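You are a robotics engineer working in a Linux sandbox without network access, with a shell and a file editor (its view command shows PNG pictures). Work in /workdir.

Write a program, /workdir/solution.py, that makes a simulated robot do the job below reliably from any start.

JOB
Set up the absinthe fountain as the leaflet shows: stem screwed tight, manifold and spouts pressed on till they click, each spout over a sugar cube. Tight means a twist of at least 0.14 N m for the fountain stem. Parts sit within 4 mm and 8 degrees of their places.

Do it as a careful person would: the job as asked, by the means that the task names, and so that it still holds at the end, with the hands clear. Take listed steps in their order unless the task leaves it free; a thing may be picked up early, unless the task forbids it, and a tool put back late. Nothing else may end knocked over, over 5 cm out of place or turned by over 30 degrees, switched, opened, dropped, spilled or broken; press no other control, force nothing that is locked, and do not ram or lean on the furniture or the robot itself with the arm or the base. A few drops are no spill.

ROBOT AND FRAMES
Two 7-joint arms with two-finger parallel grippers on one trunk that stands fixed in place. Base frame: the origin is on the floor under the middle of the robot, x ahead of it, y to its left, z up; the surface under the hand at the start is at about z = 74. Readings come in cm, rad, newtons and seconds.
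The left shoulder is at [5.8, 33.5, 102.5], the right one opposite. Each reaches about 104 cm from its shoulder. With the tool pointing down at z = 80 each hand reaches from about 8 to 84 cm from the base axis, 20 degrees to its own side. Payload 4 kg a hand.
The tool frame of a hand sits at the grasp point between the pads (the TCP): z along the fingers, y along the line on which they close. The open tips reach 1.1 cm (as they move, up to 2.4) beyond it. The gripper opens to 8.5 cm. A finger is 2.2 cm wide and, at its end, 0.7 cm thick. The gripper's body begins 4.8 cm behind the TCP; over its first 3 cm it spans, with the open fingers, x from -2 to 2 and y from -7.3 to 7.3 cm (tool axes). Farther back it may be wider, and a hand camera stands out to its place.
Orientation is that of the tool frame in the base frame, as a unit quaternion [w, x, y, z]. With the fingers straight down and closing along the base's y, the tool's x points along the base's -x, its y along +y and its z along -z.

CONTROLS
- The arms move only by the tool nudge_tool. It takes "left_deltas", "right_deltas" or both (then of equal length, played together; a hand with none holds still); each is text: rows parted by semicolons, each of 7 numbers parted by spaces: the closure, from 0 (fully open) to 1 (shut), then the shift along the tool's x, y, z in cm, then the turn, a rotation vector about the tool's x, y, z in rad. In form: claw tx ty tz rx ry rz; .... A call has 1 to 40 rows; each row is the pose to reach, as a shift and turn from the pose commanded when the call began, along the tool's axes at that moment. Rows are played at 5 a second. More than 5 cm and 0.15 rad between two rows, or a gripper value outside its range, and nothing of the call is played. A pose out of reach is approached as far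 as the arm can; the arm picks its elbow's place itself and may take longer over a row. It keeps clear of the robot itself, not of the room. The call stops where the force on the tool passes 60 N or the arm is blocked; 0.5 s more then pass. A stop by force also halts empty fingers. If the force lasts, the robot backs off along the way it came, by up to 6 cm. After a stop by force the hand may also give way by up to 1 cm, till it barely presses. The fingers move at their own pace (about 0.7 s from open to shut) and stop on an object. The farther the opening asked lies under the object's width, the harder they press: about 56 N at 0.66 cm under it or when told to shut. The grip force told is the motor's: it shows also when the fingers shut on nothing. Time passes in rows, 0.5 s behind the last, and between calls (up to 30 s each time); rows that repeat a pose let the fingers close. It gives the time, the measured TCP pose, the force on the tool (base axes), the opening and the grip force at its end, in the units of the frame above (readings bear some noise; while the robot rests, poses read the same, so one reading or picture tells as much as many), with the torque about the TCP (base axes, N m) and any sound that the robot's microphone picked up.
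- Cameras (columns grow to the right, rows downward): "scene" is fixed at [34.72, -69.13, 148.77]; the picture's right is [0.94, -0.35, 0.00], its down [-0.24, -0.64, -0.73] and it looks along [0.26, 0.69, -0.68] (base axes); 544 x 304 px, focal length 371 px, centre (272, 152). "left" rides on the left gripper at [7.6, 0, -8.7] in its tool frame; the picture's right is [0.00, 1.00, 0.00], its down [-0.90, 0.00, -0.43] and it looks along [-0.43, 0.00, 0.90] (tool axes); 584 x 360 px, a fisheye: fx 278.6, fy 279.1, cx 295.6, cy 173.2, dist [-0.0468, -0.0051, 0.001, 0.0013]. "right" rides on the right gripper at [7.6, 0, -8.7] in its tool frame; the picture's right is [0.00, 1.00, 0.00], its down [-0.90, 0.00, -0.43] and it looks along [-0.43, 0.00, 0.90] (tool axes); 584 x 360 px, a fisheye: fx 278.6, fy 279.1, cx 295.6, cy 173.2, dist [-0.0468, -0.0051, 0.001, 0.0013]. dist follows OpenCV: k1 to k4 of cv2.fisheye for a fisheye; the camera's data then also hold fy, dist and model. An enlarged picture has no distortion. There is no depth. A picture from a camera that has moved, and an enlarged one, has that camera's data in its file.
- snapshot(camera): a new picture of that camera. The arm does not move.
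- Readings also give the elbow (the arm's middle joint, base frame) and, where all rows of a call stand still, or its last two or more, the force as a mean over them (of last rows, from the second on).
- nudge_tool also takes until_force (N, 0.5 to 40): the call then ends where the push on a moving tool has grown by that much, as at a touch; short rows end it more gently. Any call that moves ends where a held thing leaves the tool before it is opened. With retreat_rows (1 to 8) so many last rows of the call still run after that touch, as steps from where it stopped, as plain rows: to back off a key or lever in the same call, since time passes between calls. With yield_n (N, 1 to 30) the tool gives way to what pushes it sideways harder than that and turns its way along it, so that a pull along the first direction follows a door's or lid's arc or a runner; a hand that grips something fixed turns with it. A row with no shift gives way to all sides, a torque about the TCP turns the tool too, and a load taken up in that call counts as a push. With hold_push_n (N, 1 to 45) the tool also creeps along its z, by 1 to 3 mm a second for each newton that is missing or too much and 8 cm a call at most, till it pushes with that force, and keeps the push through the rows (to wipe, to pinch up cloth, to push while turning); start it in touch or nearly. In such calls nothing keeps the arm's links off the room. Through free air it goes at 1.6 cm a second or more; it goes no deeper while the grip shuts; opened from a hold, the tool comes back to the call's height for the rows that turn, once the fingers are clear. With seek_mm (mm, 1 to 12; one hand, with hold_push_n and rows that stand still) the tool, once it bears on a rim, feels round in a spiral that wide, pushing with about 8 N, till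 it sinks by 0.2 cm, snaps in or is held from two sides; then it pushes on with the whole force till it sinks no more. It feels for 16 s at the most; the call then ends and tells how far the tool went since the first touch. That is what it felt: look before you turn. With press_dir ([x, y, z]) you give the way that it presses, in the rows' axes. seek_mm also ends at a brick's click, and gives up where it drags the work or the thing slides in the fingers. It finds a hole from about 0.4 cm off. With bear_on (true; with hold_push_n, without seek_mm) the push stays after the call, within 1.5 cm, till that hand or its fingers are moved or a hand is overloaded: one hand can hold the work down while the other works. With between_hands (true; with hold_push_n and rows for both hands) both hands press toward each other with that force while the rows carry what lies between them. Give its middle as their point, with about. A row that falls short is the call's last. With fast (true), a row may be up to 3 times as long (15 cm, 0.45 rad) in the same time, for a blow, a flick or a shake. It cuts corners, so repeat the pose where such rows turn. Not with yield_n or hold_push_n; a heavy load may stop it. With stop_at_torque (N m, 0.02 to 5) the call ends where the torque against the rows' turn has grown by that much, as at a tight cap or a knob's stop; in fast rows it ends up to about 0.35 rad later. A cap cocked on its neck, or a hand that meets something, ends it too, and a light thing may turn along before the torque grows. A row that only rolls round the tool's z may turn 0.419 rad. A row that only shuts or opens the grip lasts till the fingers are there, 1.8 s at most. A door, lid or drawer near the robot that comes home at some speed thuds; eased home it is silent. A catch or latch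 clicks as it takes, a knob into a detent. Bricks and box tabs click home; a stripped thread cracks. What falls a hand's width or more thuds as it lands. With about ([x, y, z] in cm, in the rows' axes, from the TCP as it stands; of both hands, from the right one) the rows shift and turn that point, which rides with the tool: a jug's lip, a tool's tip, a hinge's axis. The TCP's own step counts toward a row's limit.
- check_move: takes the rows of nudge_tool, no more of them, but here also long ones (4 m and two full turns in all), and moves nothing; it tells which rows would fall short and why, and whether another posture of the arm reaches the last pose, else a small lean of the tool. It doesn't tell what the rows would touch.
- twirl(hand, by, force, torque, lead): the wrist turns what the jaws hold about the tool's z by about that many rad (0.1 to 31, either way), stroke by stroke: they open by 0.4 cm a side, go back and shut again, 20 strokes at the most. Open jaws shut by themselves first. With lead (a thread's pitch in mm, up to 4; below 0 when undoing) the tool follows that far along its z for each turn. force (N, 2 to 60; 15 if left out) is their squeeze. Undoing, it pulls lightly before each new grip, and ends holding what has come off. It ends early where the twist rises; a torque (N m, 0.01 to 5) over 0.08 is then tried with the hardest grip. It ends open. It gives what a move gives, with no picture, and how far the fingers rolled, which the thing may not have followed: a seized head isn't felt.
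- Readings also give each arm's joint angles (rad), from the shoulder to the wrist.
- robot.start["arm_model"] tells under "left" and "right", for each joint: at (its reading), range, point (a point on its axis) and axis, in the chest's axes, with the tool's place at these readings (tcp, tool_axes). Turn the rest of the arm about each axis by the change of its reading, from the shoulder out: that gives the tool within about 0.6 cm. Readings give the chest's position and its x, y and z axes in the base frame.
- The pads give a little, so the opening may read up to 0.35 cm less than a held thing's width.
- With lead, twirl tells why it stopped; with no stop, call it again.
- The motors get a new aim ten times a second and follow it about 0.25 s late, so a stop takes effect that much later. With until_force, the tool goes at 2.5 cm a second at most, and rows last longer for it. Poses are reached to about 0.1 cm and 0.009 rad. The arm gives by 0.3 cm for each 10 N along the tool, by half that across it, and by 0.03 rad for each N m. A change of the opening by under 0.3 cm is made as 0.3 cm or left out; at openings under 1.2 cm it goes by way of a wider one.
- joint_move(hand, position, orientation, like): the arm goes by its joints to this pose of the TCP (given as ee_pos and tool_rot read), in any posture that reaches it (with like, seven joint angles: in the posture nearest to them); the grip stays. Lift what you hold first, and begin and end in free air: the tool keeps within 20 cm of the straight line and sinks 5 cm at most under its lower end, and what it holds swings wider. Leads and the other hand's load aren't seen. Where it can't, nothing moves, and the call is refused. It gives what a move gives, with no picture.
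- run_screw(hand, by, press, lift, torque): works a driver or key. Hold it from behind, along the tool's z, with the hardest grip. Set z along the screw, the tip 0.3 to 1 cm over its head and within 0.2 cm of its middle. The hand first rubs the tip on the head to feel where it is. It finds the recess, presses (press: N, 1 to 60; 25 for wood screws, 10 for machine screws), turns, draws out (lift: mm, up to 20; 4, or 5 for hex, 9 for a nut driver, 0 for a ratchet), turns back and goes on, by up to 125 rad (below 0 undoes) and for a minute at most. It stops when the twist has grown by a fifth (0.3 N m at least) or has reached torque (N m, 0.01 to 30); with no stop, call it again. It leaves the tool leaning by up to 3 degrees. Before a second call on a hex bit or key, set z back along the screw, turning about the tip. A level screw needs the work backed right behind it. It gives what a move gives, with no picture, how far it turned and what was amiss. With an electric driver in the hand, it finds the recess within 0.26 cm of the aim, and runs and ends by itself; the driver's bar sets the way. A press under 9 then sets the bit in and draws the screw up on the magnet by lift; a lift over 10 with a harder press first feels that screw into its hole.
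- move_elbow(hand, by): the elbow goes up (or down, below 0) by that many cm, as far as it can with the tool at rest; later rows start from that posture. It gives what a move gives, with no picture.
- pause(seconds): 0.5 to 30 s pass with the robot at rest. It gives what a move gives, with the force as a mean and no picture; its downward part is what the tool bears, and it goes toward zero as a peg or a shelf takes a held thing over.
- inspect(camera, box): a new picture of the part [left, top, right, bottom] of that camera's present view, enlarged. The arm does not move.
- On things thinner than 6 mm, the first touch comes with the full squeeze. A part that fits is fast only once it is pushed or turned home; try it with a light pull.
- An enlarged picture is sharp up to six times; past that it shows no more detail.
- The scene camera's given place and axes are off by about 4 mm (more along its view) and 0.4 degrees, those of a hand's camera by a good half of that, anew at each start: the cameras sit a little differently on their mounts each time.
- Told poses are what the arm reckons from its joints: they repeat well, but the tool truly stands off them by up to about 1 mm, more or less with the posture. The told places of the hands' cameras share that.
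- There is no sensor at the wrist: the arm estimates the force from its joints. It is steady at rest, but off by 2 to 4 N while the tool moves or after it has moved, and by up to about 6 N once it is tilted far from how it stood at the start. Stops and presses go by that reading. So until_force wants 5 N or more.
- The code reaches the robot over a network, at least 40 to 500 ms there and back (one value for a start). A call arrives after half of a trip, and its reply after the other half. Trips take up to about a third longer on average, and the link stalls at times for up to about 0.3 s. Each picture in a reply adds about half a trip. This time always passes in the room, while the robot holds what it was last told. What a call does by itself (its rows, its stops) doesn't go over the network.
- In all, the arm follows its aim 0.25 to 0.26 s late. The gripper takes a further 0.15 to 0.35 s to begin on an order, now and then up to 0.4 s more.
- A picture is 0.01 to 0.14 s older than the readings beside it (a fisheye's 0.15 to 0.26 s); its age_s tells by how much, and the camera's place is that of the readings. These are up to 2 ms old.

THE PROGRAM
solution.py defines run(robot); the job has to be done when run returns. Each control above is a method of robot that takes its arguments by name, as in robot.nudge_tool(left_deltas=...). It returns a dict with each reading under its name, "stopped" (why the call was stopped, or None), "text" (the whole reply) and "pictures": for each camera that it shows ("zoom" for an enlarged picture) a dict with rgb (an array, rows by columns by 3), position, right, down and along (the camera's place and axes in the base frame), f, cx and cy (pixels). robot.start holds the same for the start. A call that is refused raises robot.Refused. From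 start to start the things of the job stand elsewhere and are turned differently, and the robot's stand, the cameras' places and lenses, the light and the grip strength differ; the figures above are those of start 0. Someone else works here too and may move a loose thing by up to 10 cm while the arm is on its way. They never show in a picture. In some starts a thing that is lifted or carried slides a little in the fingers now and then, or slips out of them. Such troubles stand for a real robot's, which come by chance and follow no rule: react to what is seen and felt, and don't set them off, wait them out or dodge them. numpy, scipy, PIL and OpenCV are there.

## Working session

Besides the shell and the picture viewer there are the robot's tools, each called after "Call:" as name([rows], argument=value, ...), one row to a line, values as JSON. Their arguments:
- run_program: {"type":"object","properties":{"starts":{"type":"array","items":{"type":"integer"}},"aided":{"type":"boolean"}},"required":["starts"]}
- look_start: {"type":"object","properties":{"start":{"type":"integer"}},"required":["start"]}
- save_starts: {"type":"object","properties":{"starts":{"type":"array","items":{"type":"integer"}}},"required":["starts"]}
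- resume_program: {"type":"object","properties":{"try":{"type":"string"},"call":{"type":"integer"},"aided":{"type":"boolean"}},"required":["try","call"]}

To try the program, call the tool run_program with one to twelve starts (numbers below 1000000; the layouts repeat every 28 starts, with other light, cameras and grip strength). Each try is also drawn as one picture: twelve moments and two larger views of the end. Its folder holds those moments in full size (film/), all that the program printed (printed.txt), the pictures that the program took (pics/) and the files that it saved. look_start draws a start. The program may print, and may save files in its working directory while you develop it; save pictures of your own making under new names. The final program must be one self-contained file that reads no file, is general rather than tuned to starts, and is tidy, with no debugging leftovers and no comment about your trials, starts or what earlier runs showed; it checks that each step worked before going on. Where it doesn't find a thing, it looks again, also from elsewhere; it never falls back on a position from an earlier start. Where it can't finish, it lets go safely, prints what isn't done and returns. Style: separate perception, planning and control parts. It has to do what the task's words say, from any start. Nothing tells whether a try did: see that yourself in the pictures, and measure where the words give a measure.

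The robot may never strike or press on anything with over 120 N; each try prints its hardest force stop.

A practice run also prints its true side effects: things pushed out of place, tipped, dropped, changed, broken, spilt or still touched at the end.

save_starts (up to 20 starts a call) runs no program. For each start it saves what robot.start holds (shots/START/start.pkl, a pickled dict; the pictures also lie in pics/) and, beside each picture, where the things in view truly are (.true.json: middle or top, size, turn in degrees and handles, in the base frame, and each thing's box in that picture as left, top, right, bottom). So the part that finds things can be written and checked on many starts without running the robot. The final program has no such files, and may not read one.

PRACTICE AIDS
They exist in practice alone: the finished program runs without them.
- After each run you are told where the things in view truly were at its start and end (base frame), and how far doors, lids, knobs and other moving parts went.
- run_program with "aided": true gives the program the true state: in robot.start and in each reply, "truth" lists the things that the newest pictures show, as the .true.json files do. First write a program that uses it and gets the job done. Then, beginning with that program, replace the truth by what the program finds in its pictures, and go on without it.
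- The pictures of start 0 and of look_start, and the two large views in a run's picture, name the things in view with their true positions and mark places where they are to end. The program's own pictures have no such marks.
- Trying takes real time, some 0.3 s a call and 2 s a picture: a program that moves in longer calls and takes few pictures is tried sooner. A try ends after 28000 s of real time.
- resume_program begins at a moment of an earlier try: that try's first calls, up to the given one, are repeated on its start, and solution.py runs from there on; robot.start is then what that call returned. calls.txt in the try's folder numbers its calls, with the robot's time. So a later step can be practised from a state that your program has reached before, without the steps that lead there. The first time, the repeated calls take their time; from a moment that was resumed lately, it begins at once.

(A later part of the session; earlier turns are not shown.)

```bash
cd /workdir; cat src/50_job.py
```

```text
# ------------------------------------------------------------------ the job

@dataclass(eq=False)
class Seat:
    """Where a part belongs: at `place` on the part of the seat `support`.

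    Put on lightly it stands `proud` above that; put on off centre by more than `play`, `rim` above it.
    The seat's `thing` is `firm` once it needs no more pressing, `seen` if it was seen to sit,
    and `done` once there is no more to do about it.
    """
    kind: Kind
    support: 'Seat'
    place: np.ndarray
    rim: float
    proud: float = 0.0
    play: float = 0.1
    thing: Thing = None
    firm: bool = False
    seen: bool = False
    done: bool = False

    @property
    def goal(self):
        """The part's pose: on its support as that was last seen, and square with the base."""
        if self.support is None:
            return self.thing.pose
        pose = self.support.goal @ self.place
        pose[:3, 3] = apply(self.support.thing.pose, self.place[:3, 3])
        return pose

    @property
    def fast(self):
        """Whether the part would not come off again without pulling the fountain along."""
        return self.firm and self.kind in (STEM, *PRESS_LIMITS)

    def holds(self, pose):
        """Whether a part seen at this pose sits in the seat."""
        off = inverse(self.goal) @ pose
        x, y, z = apply(off, self.kind.middle) - self.kind.middle
        return (np.hypot(x, y) < (0.25 if self.kind is CUBE else 0.55) and abs(z) < min(0.4, self.rim / 2)
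                and tilt_of(off) < 0.09 and (self.kind is CUBE or abs(yaw_of(off)) < 0.12))


def leaflet_steps(base):
    """The seats in the order in which the leaflet fills them."""
    stem = Seat(STEM, base, shift(z=1.8), 1.2, 0.4)
    glasses = [Seat(GLASS, base, shift(side * RING_OFFSET, 0, 1.2), 0.6) for side in (1, -1)]
    grilles = [Seat(GRILLE, glass, shift(z=8.1), 0.7) for glass in glasses]
    cubes = [Seat(CUBE, grille, shift(z=0.75), 0.9) for grille in grilles]
    manifold = Seat(MANIFOLD, stem, shift(z=11.05), 1.35, 0.15)
    socket = shift(SOCKET_OFFSET, 0, SOCKET_TOP + 0.05)
    spouts = [Seat(SPOUT, manifold, turn(z=yaw) @ socket, 1.45, 0.2, 0.07) for yaw in (0, np.pi)]
    seal = Seat(SEAL, manifold, shift(z=2.55), 2.45, 1.55, 0.055)
    globe = Seat(GLOBE, seal, shift(z=1.25), 1.75)
    lid = Seat(LID, globe, shift(z=10.2), 0.8)
    return [stem, *glasses, *grilles, *cubes, manifold, *spouts, seal, globe, lid]


SEARCH_SPIRAL = [0.6 * np.sqrt(k) * np.array([np.cos(2.4 * k), np.sin(2.4 * k)]) for k in range(40)]
TIGHTENING_TORQUE, THREAD_LEAD = 0.25, 1.25
PRESS_LIMITS = {MANIFOLD: 56, SPOUT: 45, SEAL: 34}
PUSH_LIMITS = {SPOUT: 26, SEAL: 19}
MOST_SETBACKS = 10


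class Job:
    """Fills the seats one by one; after a setback it looks at the table again and goes on."""

    def __init__(self, robot):
        readings = dict(robot.start)
        self.hands = [Hand(robot, side, readings) for side in ('left', 'right')]
        self.by_arm = {hand.arm: hand for hand in self.hands}
        self.place = Workplace(self.hands)
        self.base = Seat(BASE, None, np.eye(4), 0)
        self.seats = leaflet_steps(self.base)
        self.misgivings = Counter()

    # Moving parts about

    def close_in(self, hand, thing, grasp):
        tool = thing.pose @ grasp.pose
        hand.move(tool @ shift(z=-0.6 * BACK))
        if not hand.approach(tool):
            raise Lost(thing, f'the {hand.side} hand met something on its way to the {thing.kind.name}')

    def pick(self, hand, thing, stance):
        thing.pose, grasp = stance.pose, stance.grasp
        hand.grip(grasp.opening)
        self.place.go(hand, stance.tool @ shift(z=-BACK))
        thing.pose = self.place.sight_loose(hand, thing)
        if np.linalg.norm(thing.pose[2, :3] - stance.pose[2, :3]) > 0.15:
            raise Trouble(f'the {thing.kind.name} lies otherwise than it seemed')
        self.close_in(hand, thing, grasp)
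        self.place.sight_between_fingers(hand, thing)
        hand.take(thing, grasp)
        if thing.kind in HIDDEN_BY_FINGERS:
            hand.hold = shift(y=-(hand.hold @ grasp.pose)[1, 3]) @ hand.hold
        else:
            self.place.sight_between_fingers(hand, thing)
            hand.hold = inverse(hand.pose) @ thing.pose
        hand.move(lifted(hand.aim, RISE), step=1.5)

    def put_down(self, hand, stance):
        """Sets the held thing down on the table."""
        self.place.go(hand, lifted(hand.tool_for(stance.pose), RISE))
        self.place.sight_held(hand)
        tool = hand.tool_for(stance.pose)
        if hand.approach(lifted(tool, 0.8)):
            hand.touch_down(lifted(tool, -0.15))
        hand.held.pose = stance.pose
        hand.release()
        hand.back_off()

    def set_aside(self, hand):
        self.put_down(hand, plan_setting_aside(hand.arm, hand.grasp, hand.held.kind, self.place.space()))

    def hand_over(self, give, take):
        giver, taker = self.by_arm[give.arm], self.by_arm[take.arm]
        thing = giver.held
        self.place.go(giver, giver.tool_for(give.pose))
        self.place.sight_held(giver)
        giver.move(giver.tool_for(give.pose))
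        taker.grip(take.grasp.opening)
        taker.travel(take.tool @ shift(z=-BACK), self.place.space(taker))
        offered = Thing(thing.kind, thing.pose @ inverse(give.pose) @ take.pose)
        offered.pose = self.place.sight_offered(taker, offered)
        self.close_in(taker, offered, take.grasp)
        taker.take(offered, take.grasp)
        taker.held = thing
        giver.release()
        giver.back_off()
        self.place.sight_held(taker)
        return taker

    def easiest_pick(self, thing, *ignored):
        holds, space = itertools.product(self.by_arm, GRASPS[thing.kind]), self.place.space(without=(thing, *ignored))
        return min(stances(holds, thing.kind, thing.pose, space).values(), key=lambda stance: stance.cost, default=None)

    def rake_out(self, thing):
        """Pushes a thing toward free table with the shut fingertips."""
        plan = plan_rake(list(self.by_arm), thing, self.place.space(without=[thing]))
        if plan:
            arm, start, end = plan
            hand = self.by_arm[arm]
            hand.grip(0)
            self.place.go(hand, start @ shift(z=-BACK))
            if hand.approach(start):
                hand.approach(end)
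            hand.back_off()
            raise Lost(thing, f'the {thing.kind.name} had to be pushed to where a hand gets at it')

    def make_room(self, thing):
        """For a thing that no hand seems to get at: looks closely, then moves what is in the way, or the thing."""
        for hand in itertools.islice(self.place.viewpoints(thing), 1):
            thing.pose = self.place.sight_loose(hand, thing)
        if self.easiest_pick(thing):
            return
        for other in sorted(self.place.loose(*GRASPS), key=lambda other: distance(other.pose, thing.pose))[1:4]:
            stance = self.easiest_pick(thing, other) and self.easiest_pick(other)
            if stance:
                self.pick(self.by_arm[stance.arm], other, stance)
                self.set_aside(self.by_arm[stance.arm])
                return
        self.rake_out(thing)

    def bring(self, seat):
        """Gets a part into a hand that can fit it; returns the hand and its stance at the seat."""
        thing = min(self.place.loose(seat.kind), key=lambda thing: distance(thing.pose, seat.goal), default=None)
        if thing is None:
            self.place.take_stock()
            raise Trouble(f'a {seat.kind.name} had to be looked for again')
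        if not self.easiest_pick(thing):
            self.make_room(thing)
        for _ in range(3):
            space = self.place.space(without=[thing])
            transfer = plan_transfer(list(self.by_arm), thing, seat.goal, space, self.misgivings)
            self.misgivings.update({(stance.arm, stance.grasp) for stance in (transfer.pick, transfer.place)})
            hand = self.by_arm[transfer.pick.arm]
            self.pick(hand, thing, transfer.pick)
            if transfer.meeting:
                hand = self.hand_over(*transfer.meeting)
            if transfer.final:
                return hand, transfer.place
            self.put_down(hand, transfer.place)
        raise Trouble(f'the {thing.kind.name} does not get to its place')

    # Fitting

    def move_base(self, pose):
        """Takes it that the base, with all that is on it, stands at `pose`."""
        change, self.base.thing.pose = pose @ inverse(self.base.thing.pose), pose
        for seat in self.seats:
            if seat.thing:
                seat.thing.pose = seat.goal if seat.seen else change @ seat.thing.pose

    def sight_support(self, hand, seat, tool):
        """Looks past the held part at what it is to be put on."""
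        place, base, support, point = self.place, self.base.thing, seat.support.thing, seat.goal[:3, 3]
        place.go(hand, plan_lookout(hand.arm, tool, point, place.space(hand), hand.gap, hand.load()))
        if seat.kind in (STEM, MANIFOLD):
            pose = place.sight(hand, base, [0.35, 0.35, 0, 0, 0, 0.02])
            self.move_base(pose if support is base else base.pose @ turn(z=yaw_of(pose) - yaw_of(base.pose)))
        if support is base:
            self.move_base(place.sight(hand, base, [0.25, 0.25, 0, 0, 0, 0], point, 6.5))
        else:
            support.pose = place.sight(hand, support, resting_doubt(support, 0.25), support.top, 5.5)

    def push_in(self, hand, seat, tool, usual_touch):
        """Tells whether the held part has found its seat, and pushes it on if it fits tightly."""
        entered = height_over(hand.pose, tool) < (seat.proud + seat.rim) / 2
        if seat.kind is SEAL and (entered or hand.pose[2, 3] < usual_touch - 0.12):
            # Rubber hardly sinks in by itself; pushed while on the rim, it turns and leads the tool aside.
            hand.press(PUSH_LIMITS[SEAL], 0.2)
            deep = hand.pose[2, 3] < max(usual_touch, tool[2, 3] + seat.rim) - 0.7
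            return deep and self.place.sight_held(hand, wary=True) and tilt_of(hand.held.pose) < 0.12
        if entered and seat.kind is SPOUT:
            hand.press(PUSH_LIMITS[SPOUT])
        return entered

    def insert(self, hand, seat, spin):
        """Lowers the held part into its seat, and tells how high it stands; off the rim it tries again close by."""
        hand.move(lifted(hand.tool_for(seat.goal @ spin), RISE))
        hand.clicked, touches = False, []
        for offset in SEARCH_SPIRAL:
            if not self.place.sight_held(hand, wary=bool(touches)):
                raise Trouble(f'the {seat.kind.name} has turned between the fingers')
            tool = shift(*seat.play * offset) @ hand.tool_for(seat.goal @ spin)
            if not hand.approach(lifted(tool, seat.rim + 0.6)):
                raise Trouble(f'something is in the way of the {seat.kind.name}')
            hand.touch_down(lifted(tool, -0.2))
            if height_over(hand.pose, tool) > seat.rim + 0.3:
                hand.touch_down(lifted(tool, -0.2))
            usual_touch = np.median(touches[-5:] or [hand.pose[2, 3]])
            touches.append(hand.pose[2, 3])
            if self.push_in(hand, seat, tool, usual_touch):
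                return max(0, height_over(hand.pose, tool))
            hand.withdraw(lifted(tool, seat.rim + 0.6))
        raise Trouble(f'the {seat.kind.name} does not go into its place')

    def screw(self, hand, seat, tool):
        """Turns the stem down its thread till it is tight."""
        hand.move(lifted(tool, seat.proud), step=0.5)
        for _ in range(3):
            if hand.twirl(TIGHTENING_TORQUE, THREAD_LEAD):
                return True
        return False

    def put_on(self, seat):
        hand, stance = self.bring(seat)
        thing, spin = hand.held, inverse(seat.goal) @ stance.pose
        self.sight_support(hand, seat, stance.tool)
        height = self.insert(hand, seat, spin)
        hand.release()
        thing.pose = lifted(seat.goal, height)
        if seat.kind is STEM and not self.screw(hand, seat, seat.goal @ spin @ stance.grasp.pose):
            raise Trouble('the stem does not get tight')
        thing.fitted, seat.thing, seat.firm = True, thing, hand.clicked or seat.kind not in PRESS_LIMITS
        if seat.firm:
            thing.pose = seat.goal
        hand.back_off()

    def press_home(self, seat):
        """Presses a part home with the fingertips."""
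        thing = seat.thing
        options = stances(itertools.product(self.by_arm, TOUCHES[seat.kind]), seat.kind, thing.pose,
                          self.place.space(without=[thing]))
        if not options:
            raise Trouble(f'no hand can press on the {seat.kind.name}')
        hold, stance = min(options.items(), key=lambda option: option[1].cost + self.misgivings[option[0]]
                           + 0.02 * distance(self.by_arm[option[1].arm].pose, option[1].tool))
        self.misgivings[hold] += 1
        hand = self.by_arm[stance.arm]
        hand.grip(stance.grasp.opening)
        self.place.go(hand, lifted(stance.tool, RISE))
        pose = self.place.sight_fitted(hand, thing)
        if pose is None or tilt_of(pose) > 0.25:
            self.reject(seat, pose)
        x, y, _ = apply(pose, seat.kind.middle) - thing.middle
        hand.move(shift(x, y, 1.0) @ stance.tool)
        hand.clicked = False
        hand.press(PRESS_LIMITS[seat.kind])
        height = max(0, height_over(thing.pose, seat.goal) + height_over(hand.pose, stance.tool))
        seat.firm = hand.clicked or seat.kind is SEAL and height < 0.35
        thing.pose = lifted(seat.goal, 0 if seat.firm else height)
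        hand.withdraw(lifted(hand.aim, RISE))

    def vacate(self, seat):
        """Takes it that a seat's part, and all that stood on it, is loose again."""
        for above in self.seats:
            if above.support is seat and above.thing:
                above.thing.missed = True
                self.vacate(above)
        seat.thing.fitted = seat.firm = seat.seen = seat.done = False
        seat.thing = None

    def reject(self, seat, pose):
        """Takes it that a seat's part is loose again: at `pose`, or somewhere if that is None."""
        thing = seat.thing
        if pose is None:
            raise Lost(thing, f'the {thing.kind.name} does not show in its place')
        self.vacate(seat)
        thing.pose, thing.upset = pose, True
        raise Trouble(f'the {thing.kind.name} does not sit as it should')

    def sightings(self, seat):
        return self.place.sightings(seat.thing, seat.support.thing if seat.kind is CUBE else None)

    def look_over(self, seat):
        """Notes whether a part is seen to sit in its place; returns the pose it was last seen in, if any."""
        pose, seat.seen = None, False
        for pose in self.sightings(seat):
            seat.seen = seat.holds(pose)
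            if seat.seen:
                break
        return pose

    def verify(self, seat):
        """Makes sure by sight that a part sits in its place; one that is fast is left as it is."""
        pose = self.look_over(seat)
        if not (seat.seen or seat.fast):
            self.reject(seat, pose)

    def fill(self, seat):
        if seat.thing is None:
            self.put_on(seat)
        for _ in range(3):
            if not seat.firm:
                self.press_home(seat)
        self.verify(seat)
        seat.done = True
        self.misgivings.clear()

    # Getting ready, at the start and after a setback

    def get_clear(self, hand):
        """Takes a hand away from what it is close to."""
        if self.place.space(hand).clearance(hand.balls()) < 2.5:
            hand.withdraw(lifted(hand.aim, RISE) if hand.held else hand.aim @ shift(z=-BACK))

    def find_fountain(self):
        """Looks again for the base, for the parts on it that were missed and, if one is gone, for what it stood on."""
        base = self.base.thing
        loose = [thing for thing in self.place.things if not thing.fitted and not thing.missed]
        found = next((thing for overview in self.place.overviews(base.middle)
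                      for thing in overview.identify({BASE: 1}, loose)), None)
        if found is None:
            raise Trouble('the base is not to be found')
        self.move_base(max(poses_alike(BASE, found.pose), key=lambda pose: pose[:3, 0] @ base.pose[:3, 0]))
        for seat in reversed(self.seats):
            if seat.thing and seat.thing.missed:
                seat.thing.missed = next(self.sightings(seat), None) is None
                if seat.thing.missed:
                    self.vacate(seat)
                    seat.support.thing.missed = True
        base.missed = False

    def get_ready(self, afresh):
        """Sees to it that the hands are clear and empty, all things are known and the cameras are calibrated."""
        place = self.place
        for hand in sorted(self.hands, key=lambda hand: hand.held is not None):
            self.get_clear(hand)
            if hand.held is None:
                hand.grip(FULL_GAP)
        if any(thing.missed and thing.fitted for thing in place.things):
            self.find_fountain()
        place.look_for_missed(afresh)
        if self.base.thing is None:
            place.take_stock()
        for hand in self.hands:
            if hand.held:
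                self.set_aside(hand)
        if self.base.thing is None:
            if not place.loose(BASE):
                raise Trouble('the base is not to be found')
            self.base.thing = place.loose(BASE)[0]
            self.base.thing.fitted = True
        for hand in self.hands:
            if not hand.calibrated:
                place.calibrate(hand, self.misgivings)

    # The whole

    def work(self):
        """Fills the seats that are open, and at last looks whether each spout is over its cube.

        A setback may have upset a cube, so those that have no spout over them yet are checked anew.
        """
        cubes, spouts = ([seat for seat in self.seats if seat.kind is kind] for kind in (CUBE, SPOUT))
        for cube, spout in zip(cubes, spouts):
            cube.done &= spout.thing is not None
        for seat in self.seats:
            if not seat.done:
                self.fill(seat)
        for seat in cubes + spouts:
            self.look_over(seat)

    def finish(self):
        for hand in sorted(self.hands, key=lambda hand: hand.held is not None):
            with contextlib.suppress(Trouble):
                self.get_clear(hand)
                if hand.held:
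                    self.set_aside(hand)
                self.place.park(hand)
        for seat in self.seats:
            if seat.thing is None:
                print(f'Not done: a {seat.kind.name} is not in its place.')
            elif not seat.firm:
                print(f'Not done: a {seat.kind.name} is on but did not go home.')
            elif not seat.seen:
                print(f'Not sure: a {seat.kind.name} is on but was not seen to sit in its place.')

    def run(self):
        setbacks, in_a_row = Counter(), 0
        try:
            while in_a_row < MOST_SETBACKS:
                try:
                    self.get_ready(afresh=in_a_row % 4 == 3)
                    self.work()
                    break
                except Trouble as trouble:
                    print(f'Setback: {trouble}.')
                    step = sum(seat.done for seat in self.seats)
                    in_a_row = setbacks[step] = setbacks[step] + 1
        finally:
            self.finish()


def run(robot):
    Job(robot).run()
```

```bash
cd /workdir; cat src/45_place.py src/40_control.py
```

```text
# ------------------------------------------------- looking round the workplace

STOCK = {LEAFLET: 1, BASE: 1, BLOCK: 1, SEAL: 1, SPOUT: 2, GLOBE: 1, GLASS: 2, STEM: 1, MANIFOLD: 1,
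         GRILLE: 2, LID: 1, CUBE: 2}
HIDDEN_BY_FINGERS = (CUBE,)  # Gripped, these show no sides; they are taken to sit midway between the pads.
SURVEYS = [[(x, y) for y, way in ((48, 1), (21, -1), (-33, 1), (-6, -1)) for x in (44, 62, 79)[::way]],
           [(x, y) for y, way in ((58, 1), (34, -1), (10, 1), (-40, 1), (-16, -1)) for x in (38, 54, 72)[::way]]]


class Workplace:
    """The things on the table as far as they are known, and the looking that keeps this true."""

    def __init__(self, hands):
        self.hands, self.surveys = hands, itertools.cycle(SURVEYS)
        self.things, self.phantoms = [], []

    def other(self, hand):
        return self.hands[hand is self.hands[0]]

    def nearest_hands(self, point):
        return sorted(self.hands, key=lambda hand: np.linalg.norm(point - hand.arm.shoulder))

    def loose(self, *kinds):
        return [thing for thing in self.things if thing.kind in kinds and not thing.fitted]

    def space(self, hand=None, without=()):
        """What is in a hand's way; till the leaflet is found, that is all up to its height."""
        apart = [*without] + [each.held for each in self.hands]
        return Space([thing for thing in self.things if thing not in apart], hand and self.other(hand).balls(),
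                     TABLE if self.loose(LEAFLET) else TABLE + 25)

    def park(self, hand):
        if distance(hand.pose, hand.home) > 1:
            hand.travel(hand.home, self.space(hand))

    def go(self, hand, tool):
        """Takes a hand to a pose, with the other one out of the way if that can be."""
        with contextlib.suppress(NoWay):
            self.park(self.other(hand))
        hand.travel(tool, self.space(hand))

    def covers(self, hand, point, thing=None):
        """Balls round what the hands put between a camera and a point, but for the thing looked at."""
        eye = apply(hand.pose, CAMERA_MOUNT[:3, 3])
        other = self.other(hand)
        balls = other.arm.balls(other.joints, other.gap)
        if hand.held not in (None, thing):
            points = hand.held.surface()[::3]
            balls = np.vstack([balls, np.c_[points, np.full(len(points), 0.7)]])
        return balls[np.linalg.norm(balls[:, :3] - eye, axis=1) < np.linalg.norm(point - eye) + 0.5]

    def look_down(self, hand, point, height):
        """Takes a hand to where it looks down on a point, and tells whether there is such a place."""
        tool = plan_view(hand.arm, hand.joints, point, height, self.space(), hand.gap, hand.load())
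        if tool is not None:
            self.go(hand, tool)
        return tool is not None

    def overview(self, points, low=TABLE_LOW, high=TABLE_HIGH):
        """Views from above on some points of the table, put together."""
        views = []
        for point in np.c_[points, np.full(len(points), TABLE)]:
            for height, hand in itertools.product((29.5, 37), self.nearest_hands(point)):
                if self.look_down(hand, point, height):
                    views.append(hand.snapshot(self.covers(hand, point)))
                    break
        if not views:
            raise Trouble('no hand gets a view of the table')
        return Overview(views, np.maximum(low, TABLE_LOW), np.minimum(high, TABLE_HIGH), bool(self.things))

    def overviews(self, near):
        """Ever more overviews: round a point if one is given, then of the whole table."""
        for angles in () if near is None else (around(4), around(4) + np.pi / 4):
            points = near[:2] + 10 * np.c_[np.cos(angles), np.sin(angles)]
            yield self.overview(points.clip((38, -42), (82, 62)), near[:2] - 26, near[:2] + 26)
        for _ in SURVEYS:
            yield self.overview(next(self.surveys))

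    def missing(self):
        counts = {kind: count - sum(thing.kind is kind for thing in self.things) for kind, count in STOCK.items()}
        return {kind: count for kind, count in counts.items() if count}

    def take_stock(self, near=None):
        """Looks till all things are found, or till there is nowhere else to look from."""
        confusable = {LID, GRILLE} <= set(self.missing())
        for overview in self.overviews(near):
            for kinds in ([LEAFLET], [BASE], [BLOCK], STOCK):
                wanted = {kind: count for kind, count in self.missing().items() if kind in kinds}
                self.things += overview.identify(wanted, self.things, self.phantoms)
            if not self.missing():
                break
        else:
            self.phantoms.clear()
        if confusable and self.loose(LID):
            self.tell_lid_from_grilles()

    def tell_lid_from_grilles(self):
        """From afar they look alike; the first that shows no holes when seen close up is the lid."""
        lid = self.loose(LID)[0]
        for thing in [lid] + self.loose(GRILLE):
            if max(tilt_of(lid.pose), tilt_of(thing.pose)) < 0.1:
                for hand in itertools.islice(self.viewpoints(thing), 1):
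                    if not shows_holes(self.close_up(hand, thing, thing.middle), thing.pose):
                        lid.kind, thing.kind = thing.kind, LID
                        return

    def look_for_missed(self, afresh):
        """Looks for the things that were missed or, `afresh`, for all loose parts, to tell them apart anew."""
        missed = [thing for thing in self.things if thing.missed]
        self.phantoms += missed
        if afresh:
            for hand in self.hands:
                self.park(hand)
            missed += [thing for thing in self.loose(*GRASPS) if thing not in [hand.held for hand in self.hands]]
        self.things = [thing for thing in self.things if thing not in missed]
        if missed:
            self.take_stock(missed[0].middle if len(missed) == 1 else None)

    def close_up(self, hand, thing, point, radius=None):
        return hand.inspect(point, radius or thing.kind.radius + 1.5, self.covers(hand, point, thing))

    def sight(self, hand, thing, doubt, point=None, radius=None):
        """Measures a thing's pose in an enlarged view of it, or of its part round `point`."""
        point = thing.middle if point is None else point
        pose, score = fit(thing.kind, thing.pose, [self.close_up(hand, thing, point, radius)], doubt, shift(*point))
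        if score < thing.kind.least_score:
            raise Lost(thing, f'the {thing.kind.name} is not where it was')
        return pose

    def sight_loose(self, hand, thing):
        """Measures the pose of a thing on the table; after a fall it may lie aslant or the other way up."""
        kind, flat = thing.kind, resting_doubt(thing, 0.45)
        if not thing.upset:
            return self.sight(hand, thing, flat)
        poses = [thing.pose]
        if abs(thing.pose[2, 2]) > 0.99 and any(rest[2, 2] < -0.99 for rest in kind.rests):
            poses.append(thing.pose @ shift(*kind.middle) @ turn(x=np.pi) @ shift(*-kind.middle))
        view, doubts = self.close_up(hand, thing, thing.middle), [flat, [0.35, 0.35, 0.2, 0.12, 0.12, flat[5]]]
        pose, score = max((fit_widely(kind, pose, [view], doubts, shift(*thing.middle), 0.07) for pose in poses),
                          key=lambda found: found[1])
        if score < (0.26 if kind.colour == 'clear' and tilt_of(pose) > 0.5 else 0.42):
            raise Lost(thing, f'the {kind.name} is not where it was')
        return pose

    def sight_between_fingers(self, hand, thing):
        """Corrects the pose of a resting thing that the fingers stand round."""
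        view = self.close_up(hand, thing, thing.middle)
        pose, score = fit(thing.kind, thing.pose, [view], resting_doubt(thing, 0.14))
        if score > judge(thing.kind, thing.pose, [view])[0]:
            thing.pose = pose

    def sight_offered(self, hand, thing):
        """Measures the pose of what the other hand holds out."""
        doubts = [0.25, 0.25, 0, 0, 0, 0], [0.3, 0.3, 0.1, 0.02, 0.02, 0]
        view = self.close_up(hand, thing, thing.middle)
        pose, score = fit_sparingly(thing.kind, thing.pose, [view], doubts, thing.pose @ shift(*thing.kind.middle))
        if score < 0.6 * thing.kind.least_score:
            raise Trouble(f'the {thing.kind.name} does not show where it is held out')
        return pose

    def sight_held(self, hand, wary=False):
        """Measures how the held thing sits between the fingers, and tells whether that is about as it was gripped.

        If `wary`, as in front of other parts, it takes a clear change to overrule the last measurement.
        """
        thing = hand.held
        spin, roll = 0.015 * bool(thing.kind.period), 0.03 if thing.kind is SEAL else 0.012
        doubts = [[0.1, 0.05, 0, 0, 0, spin], [0.2, 0.04, 0.18, roll, 0.06, spin]]
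        view, pivot = self.close_up(hand, thing, thing.middle), hand.pose @ shift(z=1.5)
        if thing.kind in HIDDEN_BY_FINGERS:
            pose, score = fit(thing.kind, thing.pose, [view], [0.1, 0, 0, 0, 0, 0], pivot)
        else:
            pose, score = fit_widely(thing.kind, thing.pose, [view], doubts, pivot)
        change = np.linalg.norm(apply(pose, thing.kind.surface) - thing.surface(), axis=1).max()
        gain = score - judge(thing.kind, thing.pose, [view])[0]
        if (change > 0.16 and gain > 0.12) if wary else gain > 0.01:
            thing.pose, hand.hold = pose, inverse(hand.pose) @ pose
        shows = score > 0.6 * thing.kind.least_score or thing.kind in HIDDEN_BY_FINGERS
        return shows and tilt_of(hand.hold @ hand.grasp.pose) < (0.15 if thing.kind is SEAL else 0.3)

    def viewpoints(self, thing):
        """Hands that look at a thing: first from where they are, then from other places."""
        yield from [hand for hand in self.hands if np.linalg.norm(hand.pose[:3, 3] - thing.top) < 14]
        for height, hand in itertools.product((9, 16), self.nearest_hands(thing.top)):
            if self.look_down(hand, thing.top, height):
                yield hand

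    def sight_fitted(self, hand, thing, support=None):
        """The pose in which a fitted thing shows, or None.

        With a `support`, that is measured in the same view, and the thing is taken to lie flat on it.
        """
        kind, spin = thing.kind, 0.04 * bool(thing.kind.period)
        views, flat = [self.close_up(hand, support or thing, thing.top)], [0.25, 0.25, 0, 0, 0, spin]
        if support:
            pose, score = fit(support.kind, support.pose, views, resting_doubt(support, 0.25))
            if score > support.kind.least_score:
                thing.pose, support.pose = pose @ inverse(support.pose) @ thing.pose, pose
            pose, score = fit(kind, thing.pose, views, flat)
        else:
            doubts = flat, [0.3, 0.3, 0.35, 0.05, 0.05, spin], [0.5, 0.5, 0.6, 0.2, 0.2, spin]
            pose, score = fit_widely(kind, thing.pose, views, doubts, shift(*thing.top))
        if kind in (GRILLE, CUBE) and not shows_holes(views[0], support.pose if support else pose):
            return None  # The rim of a bare glass would pass for a grille.
        return pose if score > kind.least_score else None

    def sightings(self, thing, support=None):
        """The poses in which a fitted thing shows from one viewpoint after another."""
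        poses = (self.sight_fitted(hand, thing, support) for hand in itertools.islice(self.viewpoints(thing), 3))
        return (pose for pose in poses if pose is not None)

    def calibrate(self, hand, misgivings):
        """Finds how a hand's camera sits on its mount, by looking at one upright round thing from all round."""
        def awkwardness(thing):
            return abs(np.hypot(*(thing.middle - hand.arm.shoulder)[:2]) - 48) + 50 * misgivings[thing.kind]

        upright = [thing for thing in self.loose(GRILLE, SEAL, LID, MANIFOLD) if tilt_of(thing.pose) < 0.1]
        thing = min(upright, key=awkwardness, default=None)
        if thing is None:
            raise Trouble('there is nothing to calibrate the cameras on')
        misgivings[thing.kind] += 1
        x, y, _ = thing.top - hand.arm.shoulder
        hand.mount_error, views = np.eye(4), []
        self.park(self.other(hand))
        for k, (back, aside) in enumerate([(9, 0), (23, 7), (9, 0), (23, -7)] * 2):
            for more in (0, 4, 8):
                yaw = np.arctan2(y, x) + hand.outward * (0.4 + k * np.pi / 4)
                tool = shift(*thing.top) @ turn(z=yaw) @ DOWN @ shift(0, aside, -back - more)
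                posture = hand.arm.solve(tool)
                if posture is not None and self.space(hand).clearance(hand.arm.balls(posture, hand.gap)) > 2:
                    self.go(hand, tool)
                    views.append(self.close_up(hand, thing, thing.middle))
                    break
        hand.mount_error, hand.calibrated = estimate_mount_error(views, thing), True
        misgivings.clear()


# ------------------------------------------------------------------ control

GIVE = 0.13  # How far at most the tool stays behind its aim for each newton on it.


class Hand:
    """One arm with its gripper and its camera."""

    def __init__(self, robot, side, readings):
        self.robot, self.side, self.readings = robot, side, readings
        self.arm = Kinematics(robot.start['arm_model'][side], robot.start['chest position'])
        self.outward = np.sign(self.arm.shoulder[1])
        self.home = shift(33, 46 * self.outward, TABLE + 32) @ turn(z=0.9 * self.outward) @ DOWN
        self.aim = self.pose
        self.claw = float(np.clip(1 - self.gap / FULL_GAP, 0, 1))
        self.mount_error, self.calibrated = np.eye(4), False
        self.held = self.hold = self.grasp = None
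        self.clicked = False

    def read(self, name):
        return np.array(self.readings[f'{self.side}_{name}'], float)

    @property
    def pose(self):
        w, x, y, z = self.read('tool_rot')
        pose = shift(*self.read('ee_pos'))
        pose[:3, :3] = Rotation.from_quat([x, y, z, w]).as_matrix()
        return pose

    @property
    def gap(self):
        return float(self.read('finger_gap'))

    @property
    def joints(self):
        return self.read('joint angles')

    @property
    def force(self):
        return self.read('contact_force')

    def load(self):
        """Points of the held thing in the tool frame."""
        return None if self.held is None else apply(self.hold, self.held.kind.surface[::5])

    def tool_for(self, pose):
        """The tool pose that puts the held thing at `pose`."""
        return pose @ inverse(self.hold)

    def balls(self):
        return self.arm.balls(self.joints, self.gap, self.load())

    def feels(self, grasp):
        """Whether the fingers are closed on something as wide as the grasp expects."""
        return abs(self.gap - grasp.width) < 0.55 and self.read('gripper_force') > 1.5

    def call(self, control, **arguments):
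        try:
            reply = getattr(self.robot, control)(**arguments)
        except self.robot.Refused as refusal:
            raise Refusal(f'{control} was refused: {refusal}') from None
        self.readings.update(reply)
        self.clicked |= 'snap' in str(reply.get('heard'))
        if self.held is not None:
            thing = self.held
            thing.pose = self.pose @ self.hold
            if not self.feels(self.grasp):
                self.held, self.aim = None, self.pose
                raise Lost(thing, f'the {thing.kind.name} slipped out of the {self.side} hand')
        return reply

    def play(self, poses, **options):
        """Plays tool poses as rows, and keeps track of the commanded pose."""
        steps = [inverse(self.aim) @ pose for pose in poses]
        rows = [[self.claw, *step[:3, 3], *rotation_vector(step)] for step in steps]
        text = '; '.join(' '.join(f'{value:.4f}' for value in row) for row in rows)
        reply = self.call('nudge_tool', **{f'{self.side}_deltas': text}, **options)
        reached = distance(self.pose, poses[-1]) < 1.5 + GIVE * np.linalg.norm(self.force)
        self.aim = poses[-1] if reached and not reply['stopped'] else self.pose
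        return reply

    def line(self, target, step=2.0, **options):
        """Moves the tool straight toward a pose, and tells whether nothing stopped it."""
        way = inverse(self.aim) @ target
        spin = rotation_vector(way)
        count = int(min(40, 1 + max(np.linalg.norm(way[:3, 3]) / step, np.linalg.norm(spin) / 0.1)))
        shares = np.arange(1, count + 1) / count
        poses = [self.aim @ shift(*way[:3, 3] * share) @ turn(*spin * share) for share in shares]
        return not self.play(poses, **options)['stopped']

    def move(self, target, step=2.0, **options):
        if not self.line(target, step, **options) or distance(self.pose, target) > 0.5:
            raise Trouble(f'the {self.side} hand did not get where it should')

    def grip(self, gap, sink=0.0):
        self.claw = float(np.clip(1 - gap / FULL_GAP, 0, 1))
        self.play([lifted(self.aim, -depth) for depth in (np.linspace(0, sink, 7) if sink else [0])])

    def take(self, thing, grasp):
        """Closes the fingers on a thing."""
        self.grip(grasp.width - grasp.squeeze)
        if not self.feels(grasp):
            self.grip(grasp.opening)
            raise Lost(thing, f'the {self.side} fingers did not close on the {thing.kind.name}')
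        self.held, self.hold, self.grasp = thing, inverse(self.pose) @ thing.pose, grasp

    def release(self):
        """Lets go; a finger in the seal's bore comes free of the rubber by sliding a little deeper."""
        depth, self.held = 0.4 * (self.held.kind is SEAL and self.grasp.fits), None
        self.grip(self.grasp.opening, depth)

    def withdraw(self, target):
        """Moves out to a pose; fingers that come off something can end the first try early."""
        if not self.line(target):
            self.line(target)

    def back_off(self):
        self.withdraw(self.aim @ shift(z=-BACK))

    def swing(self, joints, pose=None, splits=2):
        """Moves by the joints to a posture; a move that is refused is split in two."""
        pose = self.arm.forward(joints)[0] if pose is None else pose
        x, y, z, w = Rotation.from_matrix(pose[:3, :3]).as_quat().tolist()
        try:
            reply = self.call('joint_move', hand=self.side, position=pose[:3, 3].tolist(),
                              orientation=[w, x, y, z], like=joints.tolist())
        except Refusal:
            if not splits:
                raise
            self.swing((self.joints + joints) / 2, None, splits - 1)
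            self.swing(joints, pose, splits - 1)
            return
        self.aim = self.pose if reply['stopped'] else pose
        if reply['stopped']:
            raise Trouble(f'the {self.side} arm was stopped on its way: {reply["stopped"]}')

    def travel(self, target, space):
        """Goes to a tool pose by a way that is clear."""
        goal = self.arm.solve(target)
        route = None if goal is None else plan_route(self.arm, self.joints, goal, space, self.gap, self.load())
        if route is None:
            raise NoWay(f'the {self.side} arm finds no clear way')
        for stop in route[:-1]:
            self.swing(stop)
        self.swing(goal, target)

    def approach(self, target):
        """Moves toward a pose, and tells whether it got there without meeting anything."""
        return self.line(target, step=0.5, until_force=9) or distance(self.pose, target) < 0.2

    def touch_down(self, target):
        """Lowers the tool gently toward a pose, till it touches."""
        self.line(target, step=0.15, until_force=6)

    def press(self, limit, leeway=0.6):
        """Presses down till a click or till the force is at its limit; then eases off.

        The tool gives way sideways, and stops when it is led aside by more than `leeway`.
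        """
        free, start = self.force, self.pose
        self.touch_down(lifted(self.aim, -2.0))
        for _ in range(18):
            x, y, push = self.force - free
            if self.clicked or push > limit or np.linalg.norm((self.pose - start)[:2, 3]) > leeway:
                break
            self.play([shift(0.015 * x, 0.015 * y, -min(0.4, 0.03 * (limit + 4 - push))) @ self.aim] * 3)
        self.line(self.pose, step=0.4)

    def twirl(self, torque, lead):
        """Turns what stands between the fingers for some strokes, and tells whether the twist rose to `torque`."""
        reply = self.call('twirl', hand=self.side, by=25, force=20, torque=torque, lead=lead)
        self.aim = self.pose
        return 'rose to the torque' in str(reply['stopped'])

    def view(self, picture, covers):
        fingers = apply(self.pose, finger_shells(self.gap))
        return View(picture, self.pose, self.mount_error, np.vstack([fingers, shells(covers)]))

    def snapshot(self, covers):
        return self.view(self.call('snapshot', camera=self.side)['pictures'][self.side], covers)

    def inspect(self, point, radius, covers):
        """An enlarged view of what lies within `radius` of a point."""
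        lens = Lens(self.robot.start['pictures'][self.side], self.pose @ CAMERA_MOUNT)
        half = np.clip(lens.focal[0] * radius / np.linalg.norm(point - lens.eye), 30, 170)
        centre = lens.project(point).clip(half, lens.size - 1 - half)
        box = np.r_[centre - half, centre + half].round().astype(int).tolist()
        return self.view(self.call('inspect', camera=self.side, box=box)['pictures']['zoom'], covers)
```

```bash
cd /workdir; cat src/00_head.py src/30_plan.py; cat tools/sub.py tools/build.sh; cat dev/fall.py
```

```text
"""Sets up the absinthe fountain in the order of its leaflet.

The file has these parts: geometry and the shapes of the things; perception (edge
models fitted to the hand cameras' pictures); planning (kinematics, routes, grasps);
control (the hands); the looking that keeps track of the things; and the job itself.
Lengths are in cm, angles in rad, forces in N; a pose is a 4 x 4 matrix in the
robot's base frame.
"""
import contextlib
import copy
import itertools
from collections import Counter
from dataclasses import dataclass
from functools import cached_property

import cv2
import numpy as np
from scipy import ndimage, optimize
from scipy.spatial import cKDTree
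from scipy.spatial.transform import Rotation

TABLE = 74.0
TABLE_LOW, TABLE_HIGH = np.array([22.0, -56.0]), np.array([104.0, 74.0])


class Trouble(Exception):
    """A step did not go as it should; the message says how."""


class Refusal(Trouble):
    """The robot would not begin a move."""


class NoWay(Trouble):
    """No route keeps clear of what is round the arm."""


class Lost(Trouble):
    """A thing is not where it was thought to be; it is marked to be looked for."""

    def __init__(self, thing, message):
        super().__init__(message)
        thing.missed = True


# ----------------------------------------------------------------- geometry

def shift(x=0.0, y=0.0, z=0.0):
    pose = np.eye(4)
    pose[:3, 3] = x, y, z
    return pose


def turn(x=0.0, y=0.0, z=0.0):
    """The pose of a rotation vector."""
    pose = np.eye(4)
    pose[:3, :3] = cv2.Rodrigues(np.array([x, y, z], float))[0]
    return pose


def inverse(pose):
    return np.linalg.inv(pose)


def apply(pose, points):
    return np.asarray(points, float) @ pose[:3, :3].T + pose[:3, 3]


def lifted(pose, height):
    return shift(z=height) @ pose


def rotation_vector(pose):
    return Rotation.from_matrix(pose[:3, :3]).as_rotvec()


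def yaw_of(pose):
    return np.arctan2(pose[1, 0], pose[0, 0])


def tilt_of(pose):
    return np.arccos(np.clip(pose[2, 2], -1, 1))


def distance(a, b):
    return np.linalg.norm(a[:3, 3] - b[:3, 3])


def height_over(a, b):
    return a[2, 3] - b[2, 3]


def unit(vectors):
    return vectors / (np.linalg.norm(vectors, axis=-1, keepdims=True) + 1e-12)


def around(count):
    return np.arange(count) * 2 * np.pi / count


UP = np.array([0.0, 0.0, 1.0])
DOWN = turn(y=np.pi)


# ----------------------------------------------------------------- planning

FULL_GAP = 8.5
BACK, RISE = 8.0, 6.0
LEANS = (0, 0.26, 0.52, 0.7)


def tip_reach(gap):
    """How far the fingertips stand beyond the TCP at an opening."""
    return np.interp(gap, [0, 2, 4, 6, 7.5, FULL_GAP], [2.45, 2.46, 2.28, 1.93, 1.5, 1.13])


def hand_balls(gap):
    """Balls (x, y, z, radius) in the tool frame that cover the hand."""
    tip, half = tip_reach(gap), gap / 2
    finger = [(x, half + out, tip - back, radius) for x in (-0.65, 0, 0.65)
              for out, back, radius in ((0.35, 0.4, 0.45), (0.65, 1.2, 0.7))]
    finger += [(0, half + 0.6, tip - 2.4, 1.15), (0, half + 0.8, tip - 3.8, 1.4), (0, half + 1.9, tip - 5.2, 1.4),
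               (0, half * 0.55 + 3.6, -5.8, 1.6), (0, half * 0.25 + 4.9, -7.9, 1.8)]
    body = [(0, 0, -6.6, 2.2), (0, 0, -10.0, 3.9), (8.0, 0, -9.8, 2.2), (5.0, 0, -11.5, 1.8), (-4.2, 0, -10.0, 2.8)]
    body += [(5.6, y, -15.4, 2.6) for y in (-2.6, 0, 2.6)] + [(0, 0, -back, 4.8) for back in (14, 18, 22, 26, 31)]
    return np.array(finger + [(x, -y, z, r) for x, y, z, r in finger] + body)


def shells(balls):
    """Points all round each ball."""
    return balls[:, None, :3] + balls[:, None, 3:] * unit(np.array(list(itertools.product((-1, 0, 1), repeat=3))))


def finger_shells(gap):
    """Points round the parts of the hand that its own camera sees; the space between the pads stays free."""
    balls = hand_balls(gap)
    balls = balls[balls[:, 2] > -7]
    points, side = shells(balls), np.sign(balls[:, 1:2])
    points[..., 1] += side * np.maximum(0, gap / 2 - side * points[..., 1])
    return points


class Kinematics:
    """An arm as shoulder, elbow and wrist, solved with the elbow up."""

    def __init__(self, model, chest):
        points, axes = np.array(model['point']), np.array(model['axis'])
        corners = np.array([points[1], points[3], points[5], model['tcp']])
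        links = np.diff(corners, axis=0)
        self.shoulder = np.array(chest) + [points[0, 0], points[0, 1], points[1, 2]]
        self.lengths = np.linalg.norm(links, axis=1)
        self.signs = np.ones(7)
        self.signs[0] = np.sign(axes[0, 2])
        self.signs[2::2] = np.sign(np.sum(axes[2::2] * links, axis=1))
        self.limits = np.array(model['range']) + [0.12, -0.12]
        self.flange = np.eye(4)
        self.flange[:3, :3] = np.round(self.forward(model['at'])[0][:3, :3].T @ np.array(model['tool_axes']).T)

    def forward(self, joints):
        """The tool's pose and the places of shoulder, elbow and wrist."""
        q = self.signs * joints
        pose, places = shift(*self.shoulder), []
        for k, length in enumerate(self.lengths):
            places.append(pose[:3, 3])
            pose = pose @ turn(z=q[2 * k]) @ turn(y=q[2 * k + 1]) @ shift(z=length)
        return pose @ turn(z=q[6]) @ self.flange, np.array(places)

    def span(self, bend):
        upper, fore, _ = self.lengths
        return np.sqrt(upper ** 2 + fore ** 2 + 2 * upper * fore * np.cos(bend))

    def wrist(self, pose):
        return pose[:3, 3] - self.lengths[2] * pose[:3, 2] - self.shoulder

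    def solve(self, pose):
        """The joint angles for a tool pose, or None where it is out of reach."""
        upper, fore, _ = self.lengths
        wrist = self.wrist(pose)
        cosine = (wrist @ wrist - upper ** 2 - fore ** 2) / (2 * upper * fore)
        if abs(cosine) >= 1:
            return None
        bend, swing = np.arccos(cosine), np.arctan2(wrist[1], wrist[0])
        lean = np.arctan2(np.hypot(*wrist[:2]), wrist[2]) - np.arctan2(fore * np.sin(bend), upper + fore * cosine)
        rest = (turn(z=swing) @ turn(y=lean + bend)).T @ pose @ self.flange.T
        for flip in (1, -1):
            joints = self.signs * [swing, lean, 0, bend, np.arctan2(flip * rest[1, 2], flip * rest[0, 2]),
                                   flip * np.arccos(np.clip(rest[2, 2], -1, 1)),
                                   np.arctan2(flip * rest[2, 1], -flip * rest[2, 0])]
            if abs(joints[4]) < 2.0 and np.all((joints > self.limits[:, 0]) & (joints < self.limits[:, 1])):
                return joints
        return None

    def raised(self, joints, height):
        """The posture with the tool higher up, and drawn in as far as the reach asks."""
        pose = lifted(self.forward(joints)[0], height)
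        wrist = self.wrist(pose)
        room = np.sqrt(max(self.span(0.4) ** 2 - wrist[2] ** 2, 1.0))
        pose[:2, 3] -= wrist[:2] * max(0.0, 1 - room / np.hypot(*wrist[:2]))
        posture = self.solve(pose)
        return posture if posture is not None and np.abs(posture - joints).max() < 1.5 else None

    def balls(self, joints, gap, load=None):
        """Balls in the base frame that cover arm, hand and load (points in the tool frame)."""
        pose, (shoulder, elbow, wrist) = self.forward(joints)
        balls = hand_balls(gap)
        if load is not None:
            balls = np.vstack([balls, np.c_[load, np.full(len(load), 0.3)]])
        links = np.vstack([np.linspace(shoulder, elbow, 6)[2:], np.linspace(elbow, wrist, 5)])
        return np.vstack([np.c_[apply(pose, balls[:, :3]), balls[:, 3]], np.c_[links, np.full(len(links), 5.5)]])


class Space:
    """What a hand has to keep clear of: things, the other arm and the table."""

    def __init__(self, things, balls=None, floor=TABLE):
        self.tree = cKDTree(np.vstack([[[0, 0, 0]]] + [thing.surface() for thing in things]))
        self.balls, self.floor = balls, floor

    def with_balls(self, balls):
        other = copy.copy(self)
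        other.balls = balls
        return other

    def gaps(self, balls):
        """The room round each ball, the table left aside."""
        room = self.tree.query(balls[:, :3], distance_upper_bound=15)[0].clip(max=15) - balls[:, 3]
        if self.balls is not None:
            apart = np.linalg.norm(balls[:, None, :3] - self.balls[:, :3], axis=2) - self.balls[:, 3]
            room = np.minimum(room, apart.min(axis=1) - balls[:, 3])
        return room

    def clearance(self, balls):
        return min(self.gaps(balls).min(), (balls[:, 2] - balls[:, 3]).min() - self.floor)

    def hides(self, eye, point, spare):
        """Whether a thing stands in the line of sight, up to `spare` before its end."""
        ray = np.linspace(eye, point - unit(point - eye) * spare, 25)
        return self.gaps(np.c_[ray, np.zeros(len(ray))]).min() < 1.5


def sweep(a, b):
    """Roughly how far the hand moves between two postures, in cm."""
    return np.abs(b - a) @ [40, 40, 20, 30, 15, 20, 10]


def over_table(tool):
    """Whether a tool pose is in the space over the table, where nothing unknown stands, and does not point up."""
    x, y, z = tool[:3, 3]
    return TABLE_LOW[0] < x < 84 and TABLE_LOW[1] + 6 < y < TABLE_HIGH[1] - 14 and z < TABLE + 54 and tool[2, 2] < 0.5


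def grow_route(arm, start, goal, passable):
    """A route found by growing trees of short moves from both ends till they meet, or None."""
    def grow(tree, target, steps):
        route = min(tree, key=lambda route: sweep(route[-1], target))
        count = 1 + int(sweep(route[-1], target) / 25)
        for stop in np.linspace(route[-1], target, count + 1)[1:1 + steps]:
            if not (over_table(arm.forward(stop)[0]) and passable(route[-1], stop)):
                break
            route = route + [stop]
            tree.append(route)
        return route

    random, trees = np.random.default_rng(0), ([[start]], [[goal]])
    for k in range(600):
        target = random.normal(start + random.random() * (goal - start), [0.4, 0.4, 0, 0.4, 0.7, 0.7, 0.7])
        near = grow(trees[k % 2], target.clip(*arm.limits.T), 2)
        far = grow(trees[1 - k % 2], near[-1], 40)
        if sweep(near[-1], far[-1]) < 1e-3:
            return (near + far[-2::-1])[::-1 if k % 2 else 1]
    return None


def plan_route(arm, start, goal, space, gap, load):
    """The postures to pass on the way to `goal`, each reached by a straight joint move, or None."""
    def room(joints):
        return space.clearance(arm.balls(joints, gap, load))

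    ends = [(arm.forward(q)[0][:3, 3], room(q)) for q in (start, goal)]

    def passable(a, b):
        path = np.linspace(a, b, 4 + int(sweep(a, b) / 2))
        places = np.array([arm.forward(q)[0][:3, 3] for q in path])
        if places[:, 2].min() < min(places[0, 2], places[-1, 2]) - 3.0:
            return False
        if np.linalg.norm(places - np.linspace(places[0], places[-1], len(path)), axis=1).max() > 14:
            return False
        return all(room(q) >= min([3.0] + [free - 0.3 + 0.2 * np.linalg.norm(place - end) for end, free in ends])
                   for q, place in zip(path, places))

    overhead = itertools.product((4, 8, 14, 22, 30), ((0.5,), (0, 1), (0, 0.5, 1), (0, 0.25, 0.5, 0.75, 1)))
    for height, shares in [(0, ()), *overhead]:
        stops = [arm.raised(start + share * (goal - start), height) for share in shares]
        route = [start] + [stop for stop in stops if stop is not None] + [goal]
        if all(passable(a, b) for a, b in itertools.pairwise(route)):
            return route[1:]
    route = grow_route(arm, start, goal, passable)
    if route is None:
        return None
    kept = [0]
    while kept[-1] < len(route) - 1:
        here = kept[-1]
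        kept.append(next((k for k in range(len(route) - 1, here, -1) if passable(route[here], route[k])), here + 1))
    return [route[k] for k in kept[1:]]


def sub(f,a,b):
    f='/workdir/src/'+f+'.py';s=open(f).read();assert s.count(a)==1,(f,a,s.count(a));open(f,'w').write(s.replace(a,b))
def between(f,a,b,new):
    f='/workdir/src/'+f+'.py';s=open(f).read();assert s.count(a)==1,(f,a,s.count(a));i=s.index(a);j=s.index(b,i) if b else len(s);open(f,'w').write(s[:i]+new+s[j:])
#!/bin/bash
cd /workdir; cat src/*.py > solution.py; for f in "$@"; do cat dev/$f.py >> solution.py; done; python3 -c "import solution" && wc -l solution.py; rm -rf __pycache__

# ---- dev only: drop parts on and beside the half-built fountain, and fetch them back
class _Spot:
    def __init__(s,kind,goal): s.kind,s.goal=kind,goal
def _retry(self,f,n=8):
    for k in range(n):
        try: self.get_ready(afresh=k%4==3);return f() or True
        except Trouble as e: print('   .',e)
def _falls(self):
    place=self.place
    def build():
        for seat in self.seats[:9]:
            if not seat.done: self.fill(seat)
    if not _retry(self,build): return
    rng=np.random.default_rng(int(place.things[1].middle[0]*1000))
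    for kind in (SPOUT,SEAL,SPOUT,SPOUT,LID,SPOUT):
        def drop():
            thing=place.loose(kind)[0];space=place.space(without=[thing]);B=self.base.thing.pose
            picks=stances(itertools.product(self.by_arm,GRASPS[kind]),kind,thing.pose,space)
            for k in range(400):
                side=np.sign(-B[0,1]) if rng.random()<0.75 else -np.sign(-B[0,1])
                c=apply(B,[rng.uniform(-9,9),side*rng.uniform(2,4+k*0.02),rng.uniform(4,6+k*0.05)])
                P=shift(*c)@turn(*rng.normal(0,0.25,2))@turn(z=rng.uniform(0,6.3))@shift(*-thing.middle)@thing.pose
                if space.tree.query(Thing(kind,P).surface())[0].min()<0.8: continue
                ok=[(st,st.grasp) for st in picks.values() if strain(st.arm,P@inverse(thing.pose)@st.tool,st.grasp,space)<2.6]
                if ok: break
            st=min(ok,key=lambda o:o[0].cost)[0];hand=self.by_arm[st.arm];T=P@inverse(thing.pose)@st.tool
            self.pick(hand,thing,st);place.go(hand,T@shift(z=-BACK));hand.move(T);hand.release();hand.back_off()
            hand.call('pause',seconds=2);thing.missed=True;LOG('== DROPPED',kind.name,_f(apply(inverse(B),c)))
        if not _retry(self,drop,3): continue
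        def back():
            thing=place.loose(kind)[:1]
            if not thing: place.take_stock();raise Trouble('looked again')
            thing=thing[0];L=apply(inverse(self.base.thing.pose),thing.middle);LOG('== AT',_f(L));_AT.append(_f(L,1))
            if kind is SPOUT:
                hand,st=self.bring(self.seats[9]);T=hand.held;place.go(hand,lifted(hand.tool_for(st.pose),RISE));print('  in hand',place.sight_held(hand))
                place.go(hand,next(lifted(s.tool,1.5) for P in free_poses(kind,shift(z=1.45),place.space()) for s in stances([(hand.arm,hand.grasp)],kind,P,place.space()).values()))
                hand.release();hand.back_off();T.missed=True;return
            if not self.easiest_pick(thing): self.make_room(thing)
            st=self.easiest_pick(thing)
            if not st: raise Lost(thing,'no hand')
            hand=self.by_arm[st.arm];self.pick(hand,thing,st);self.set_aside(hand)
        _AT=[];ok=_retry(self,back);print(kind.name,'RECOVERED' if ok else 'FAILED',_AT)
        if not ok: break
    self.finish()
Job.run=_falls
```

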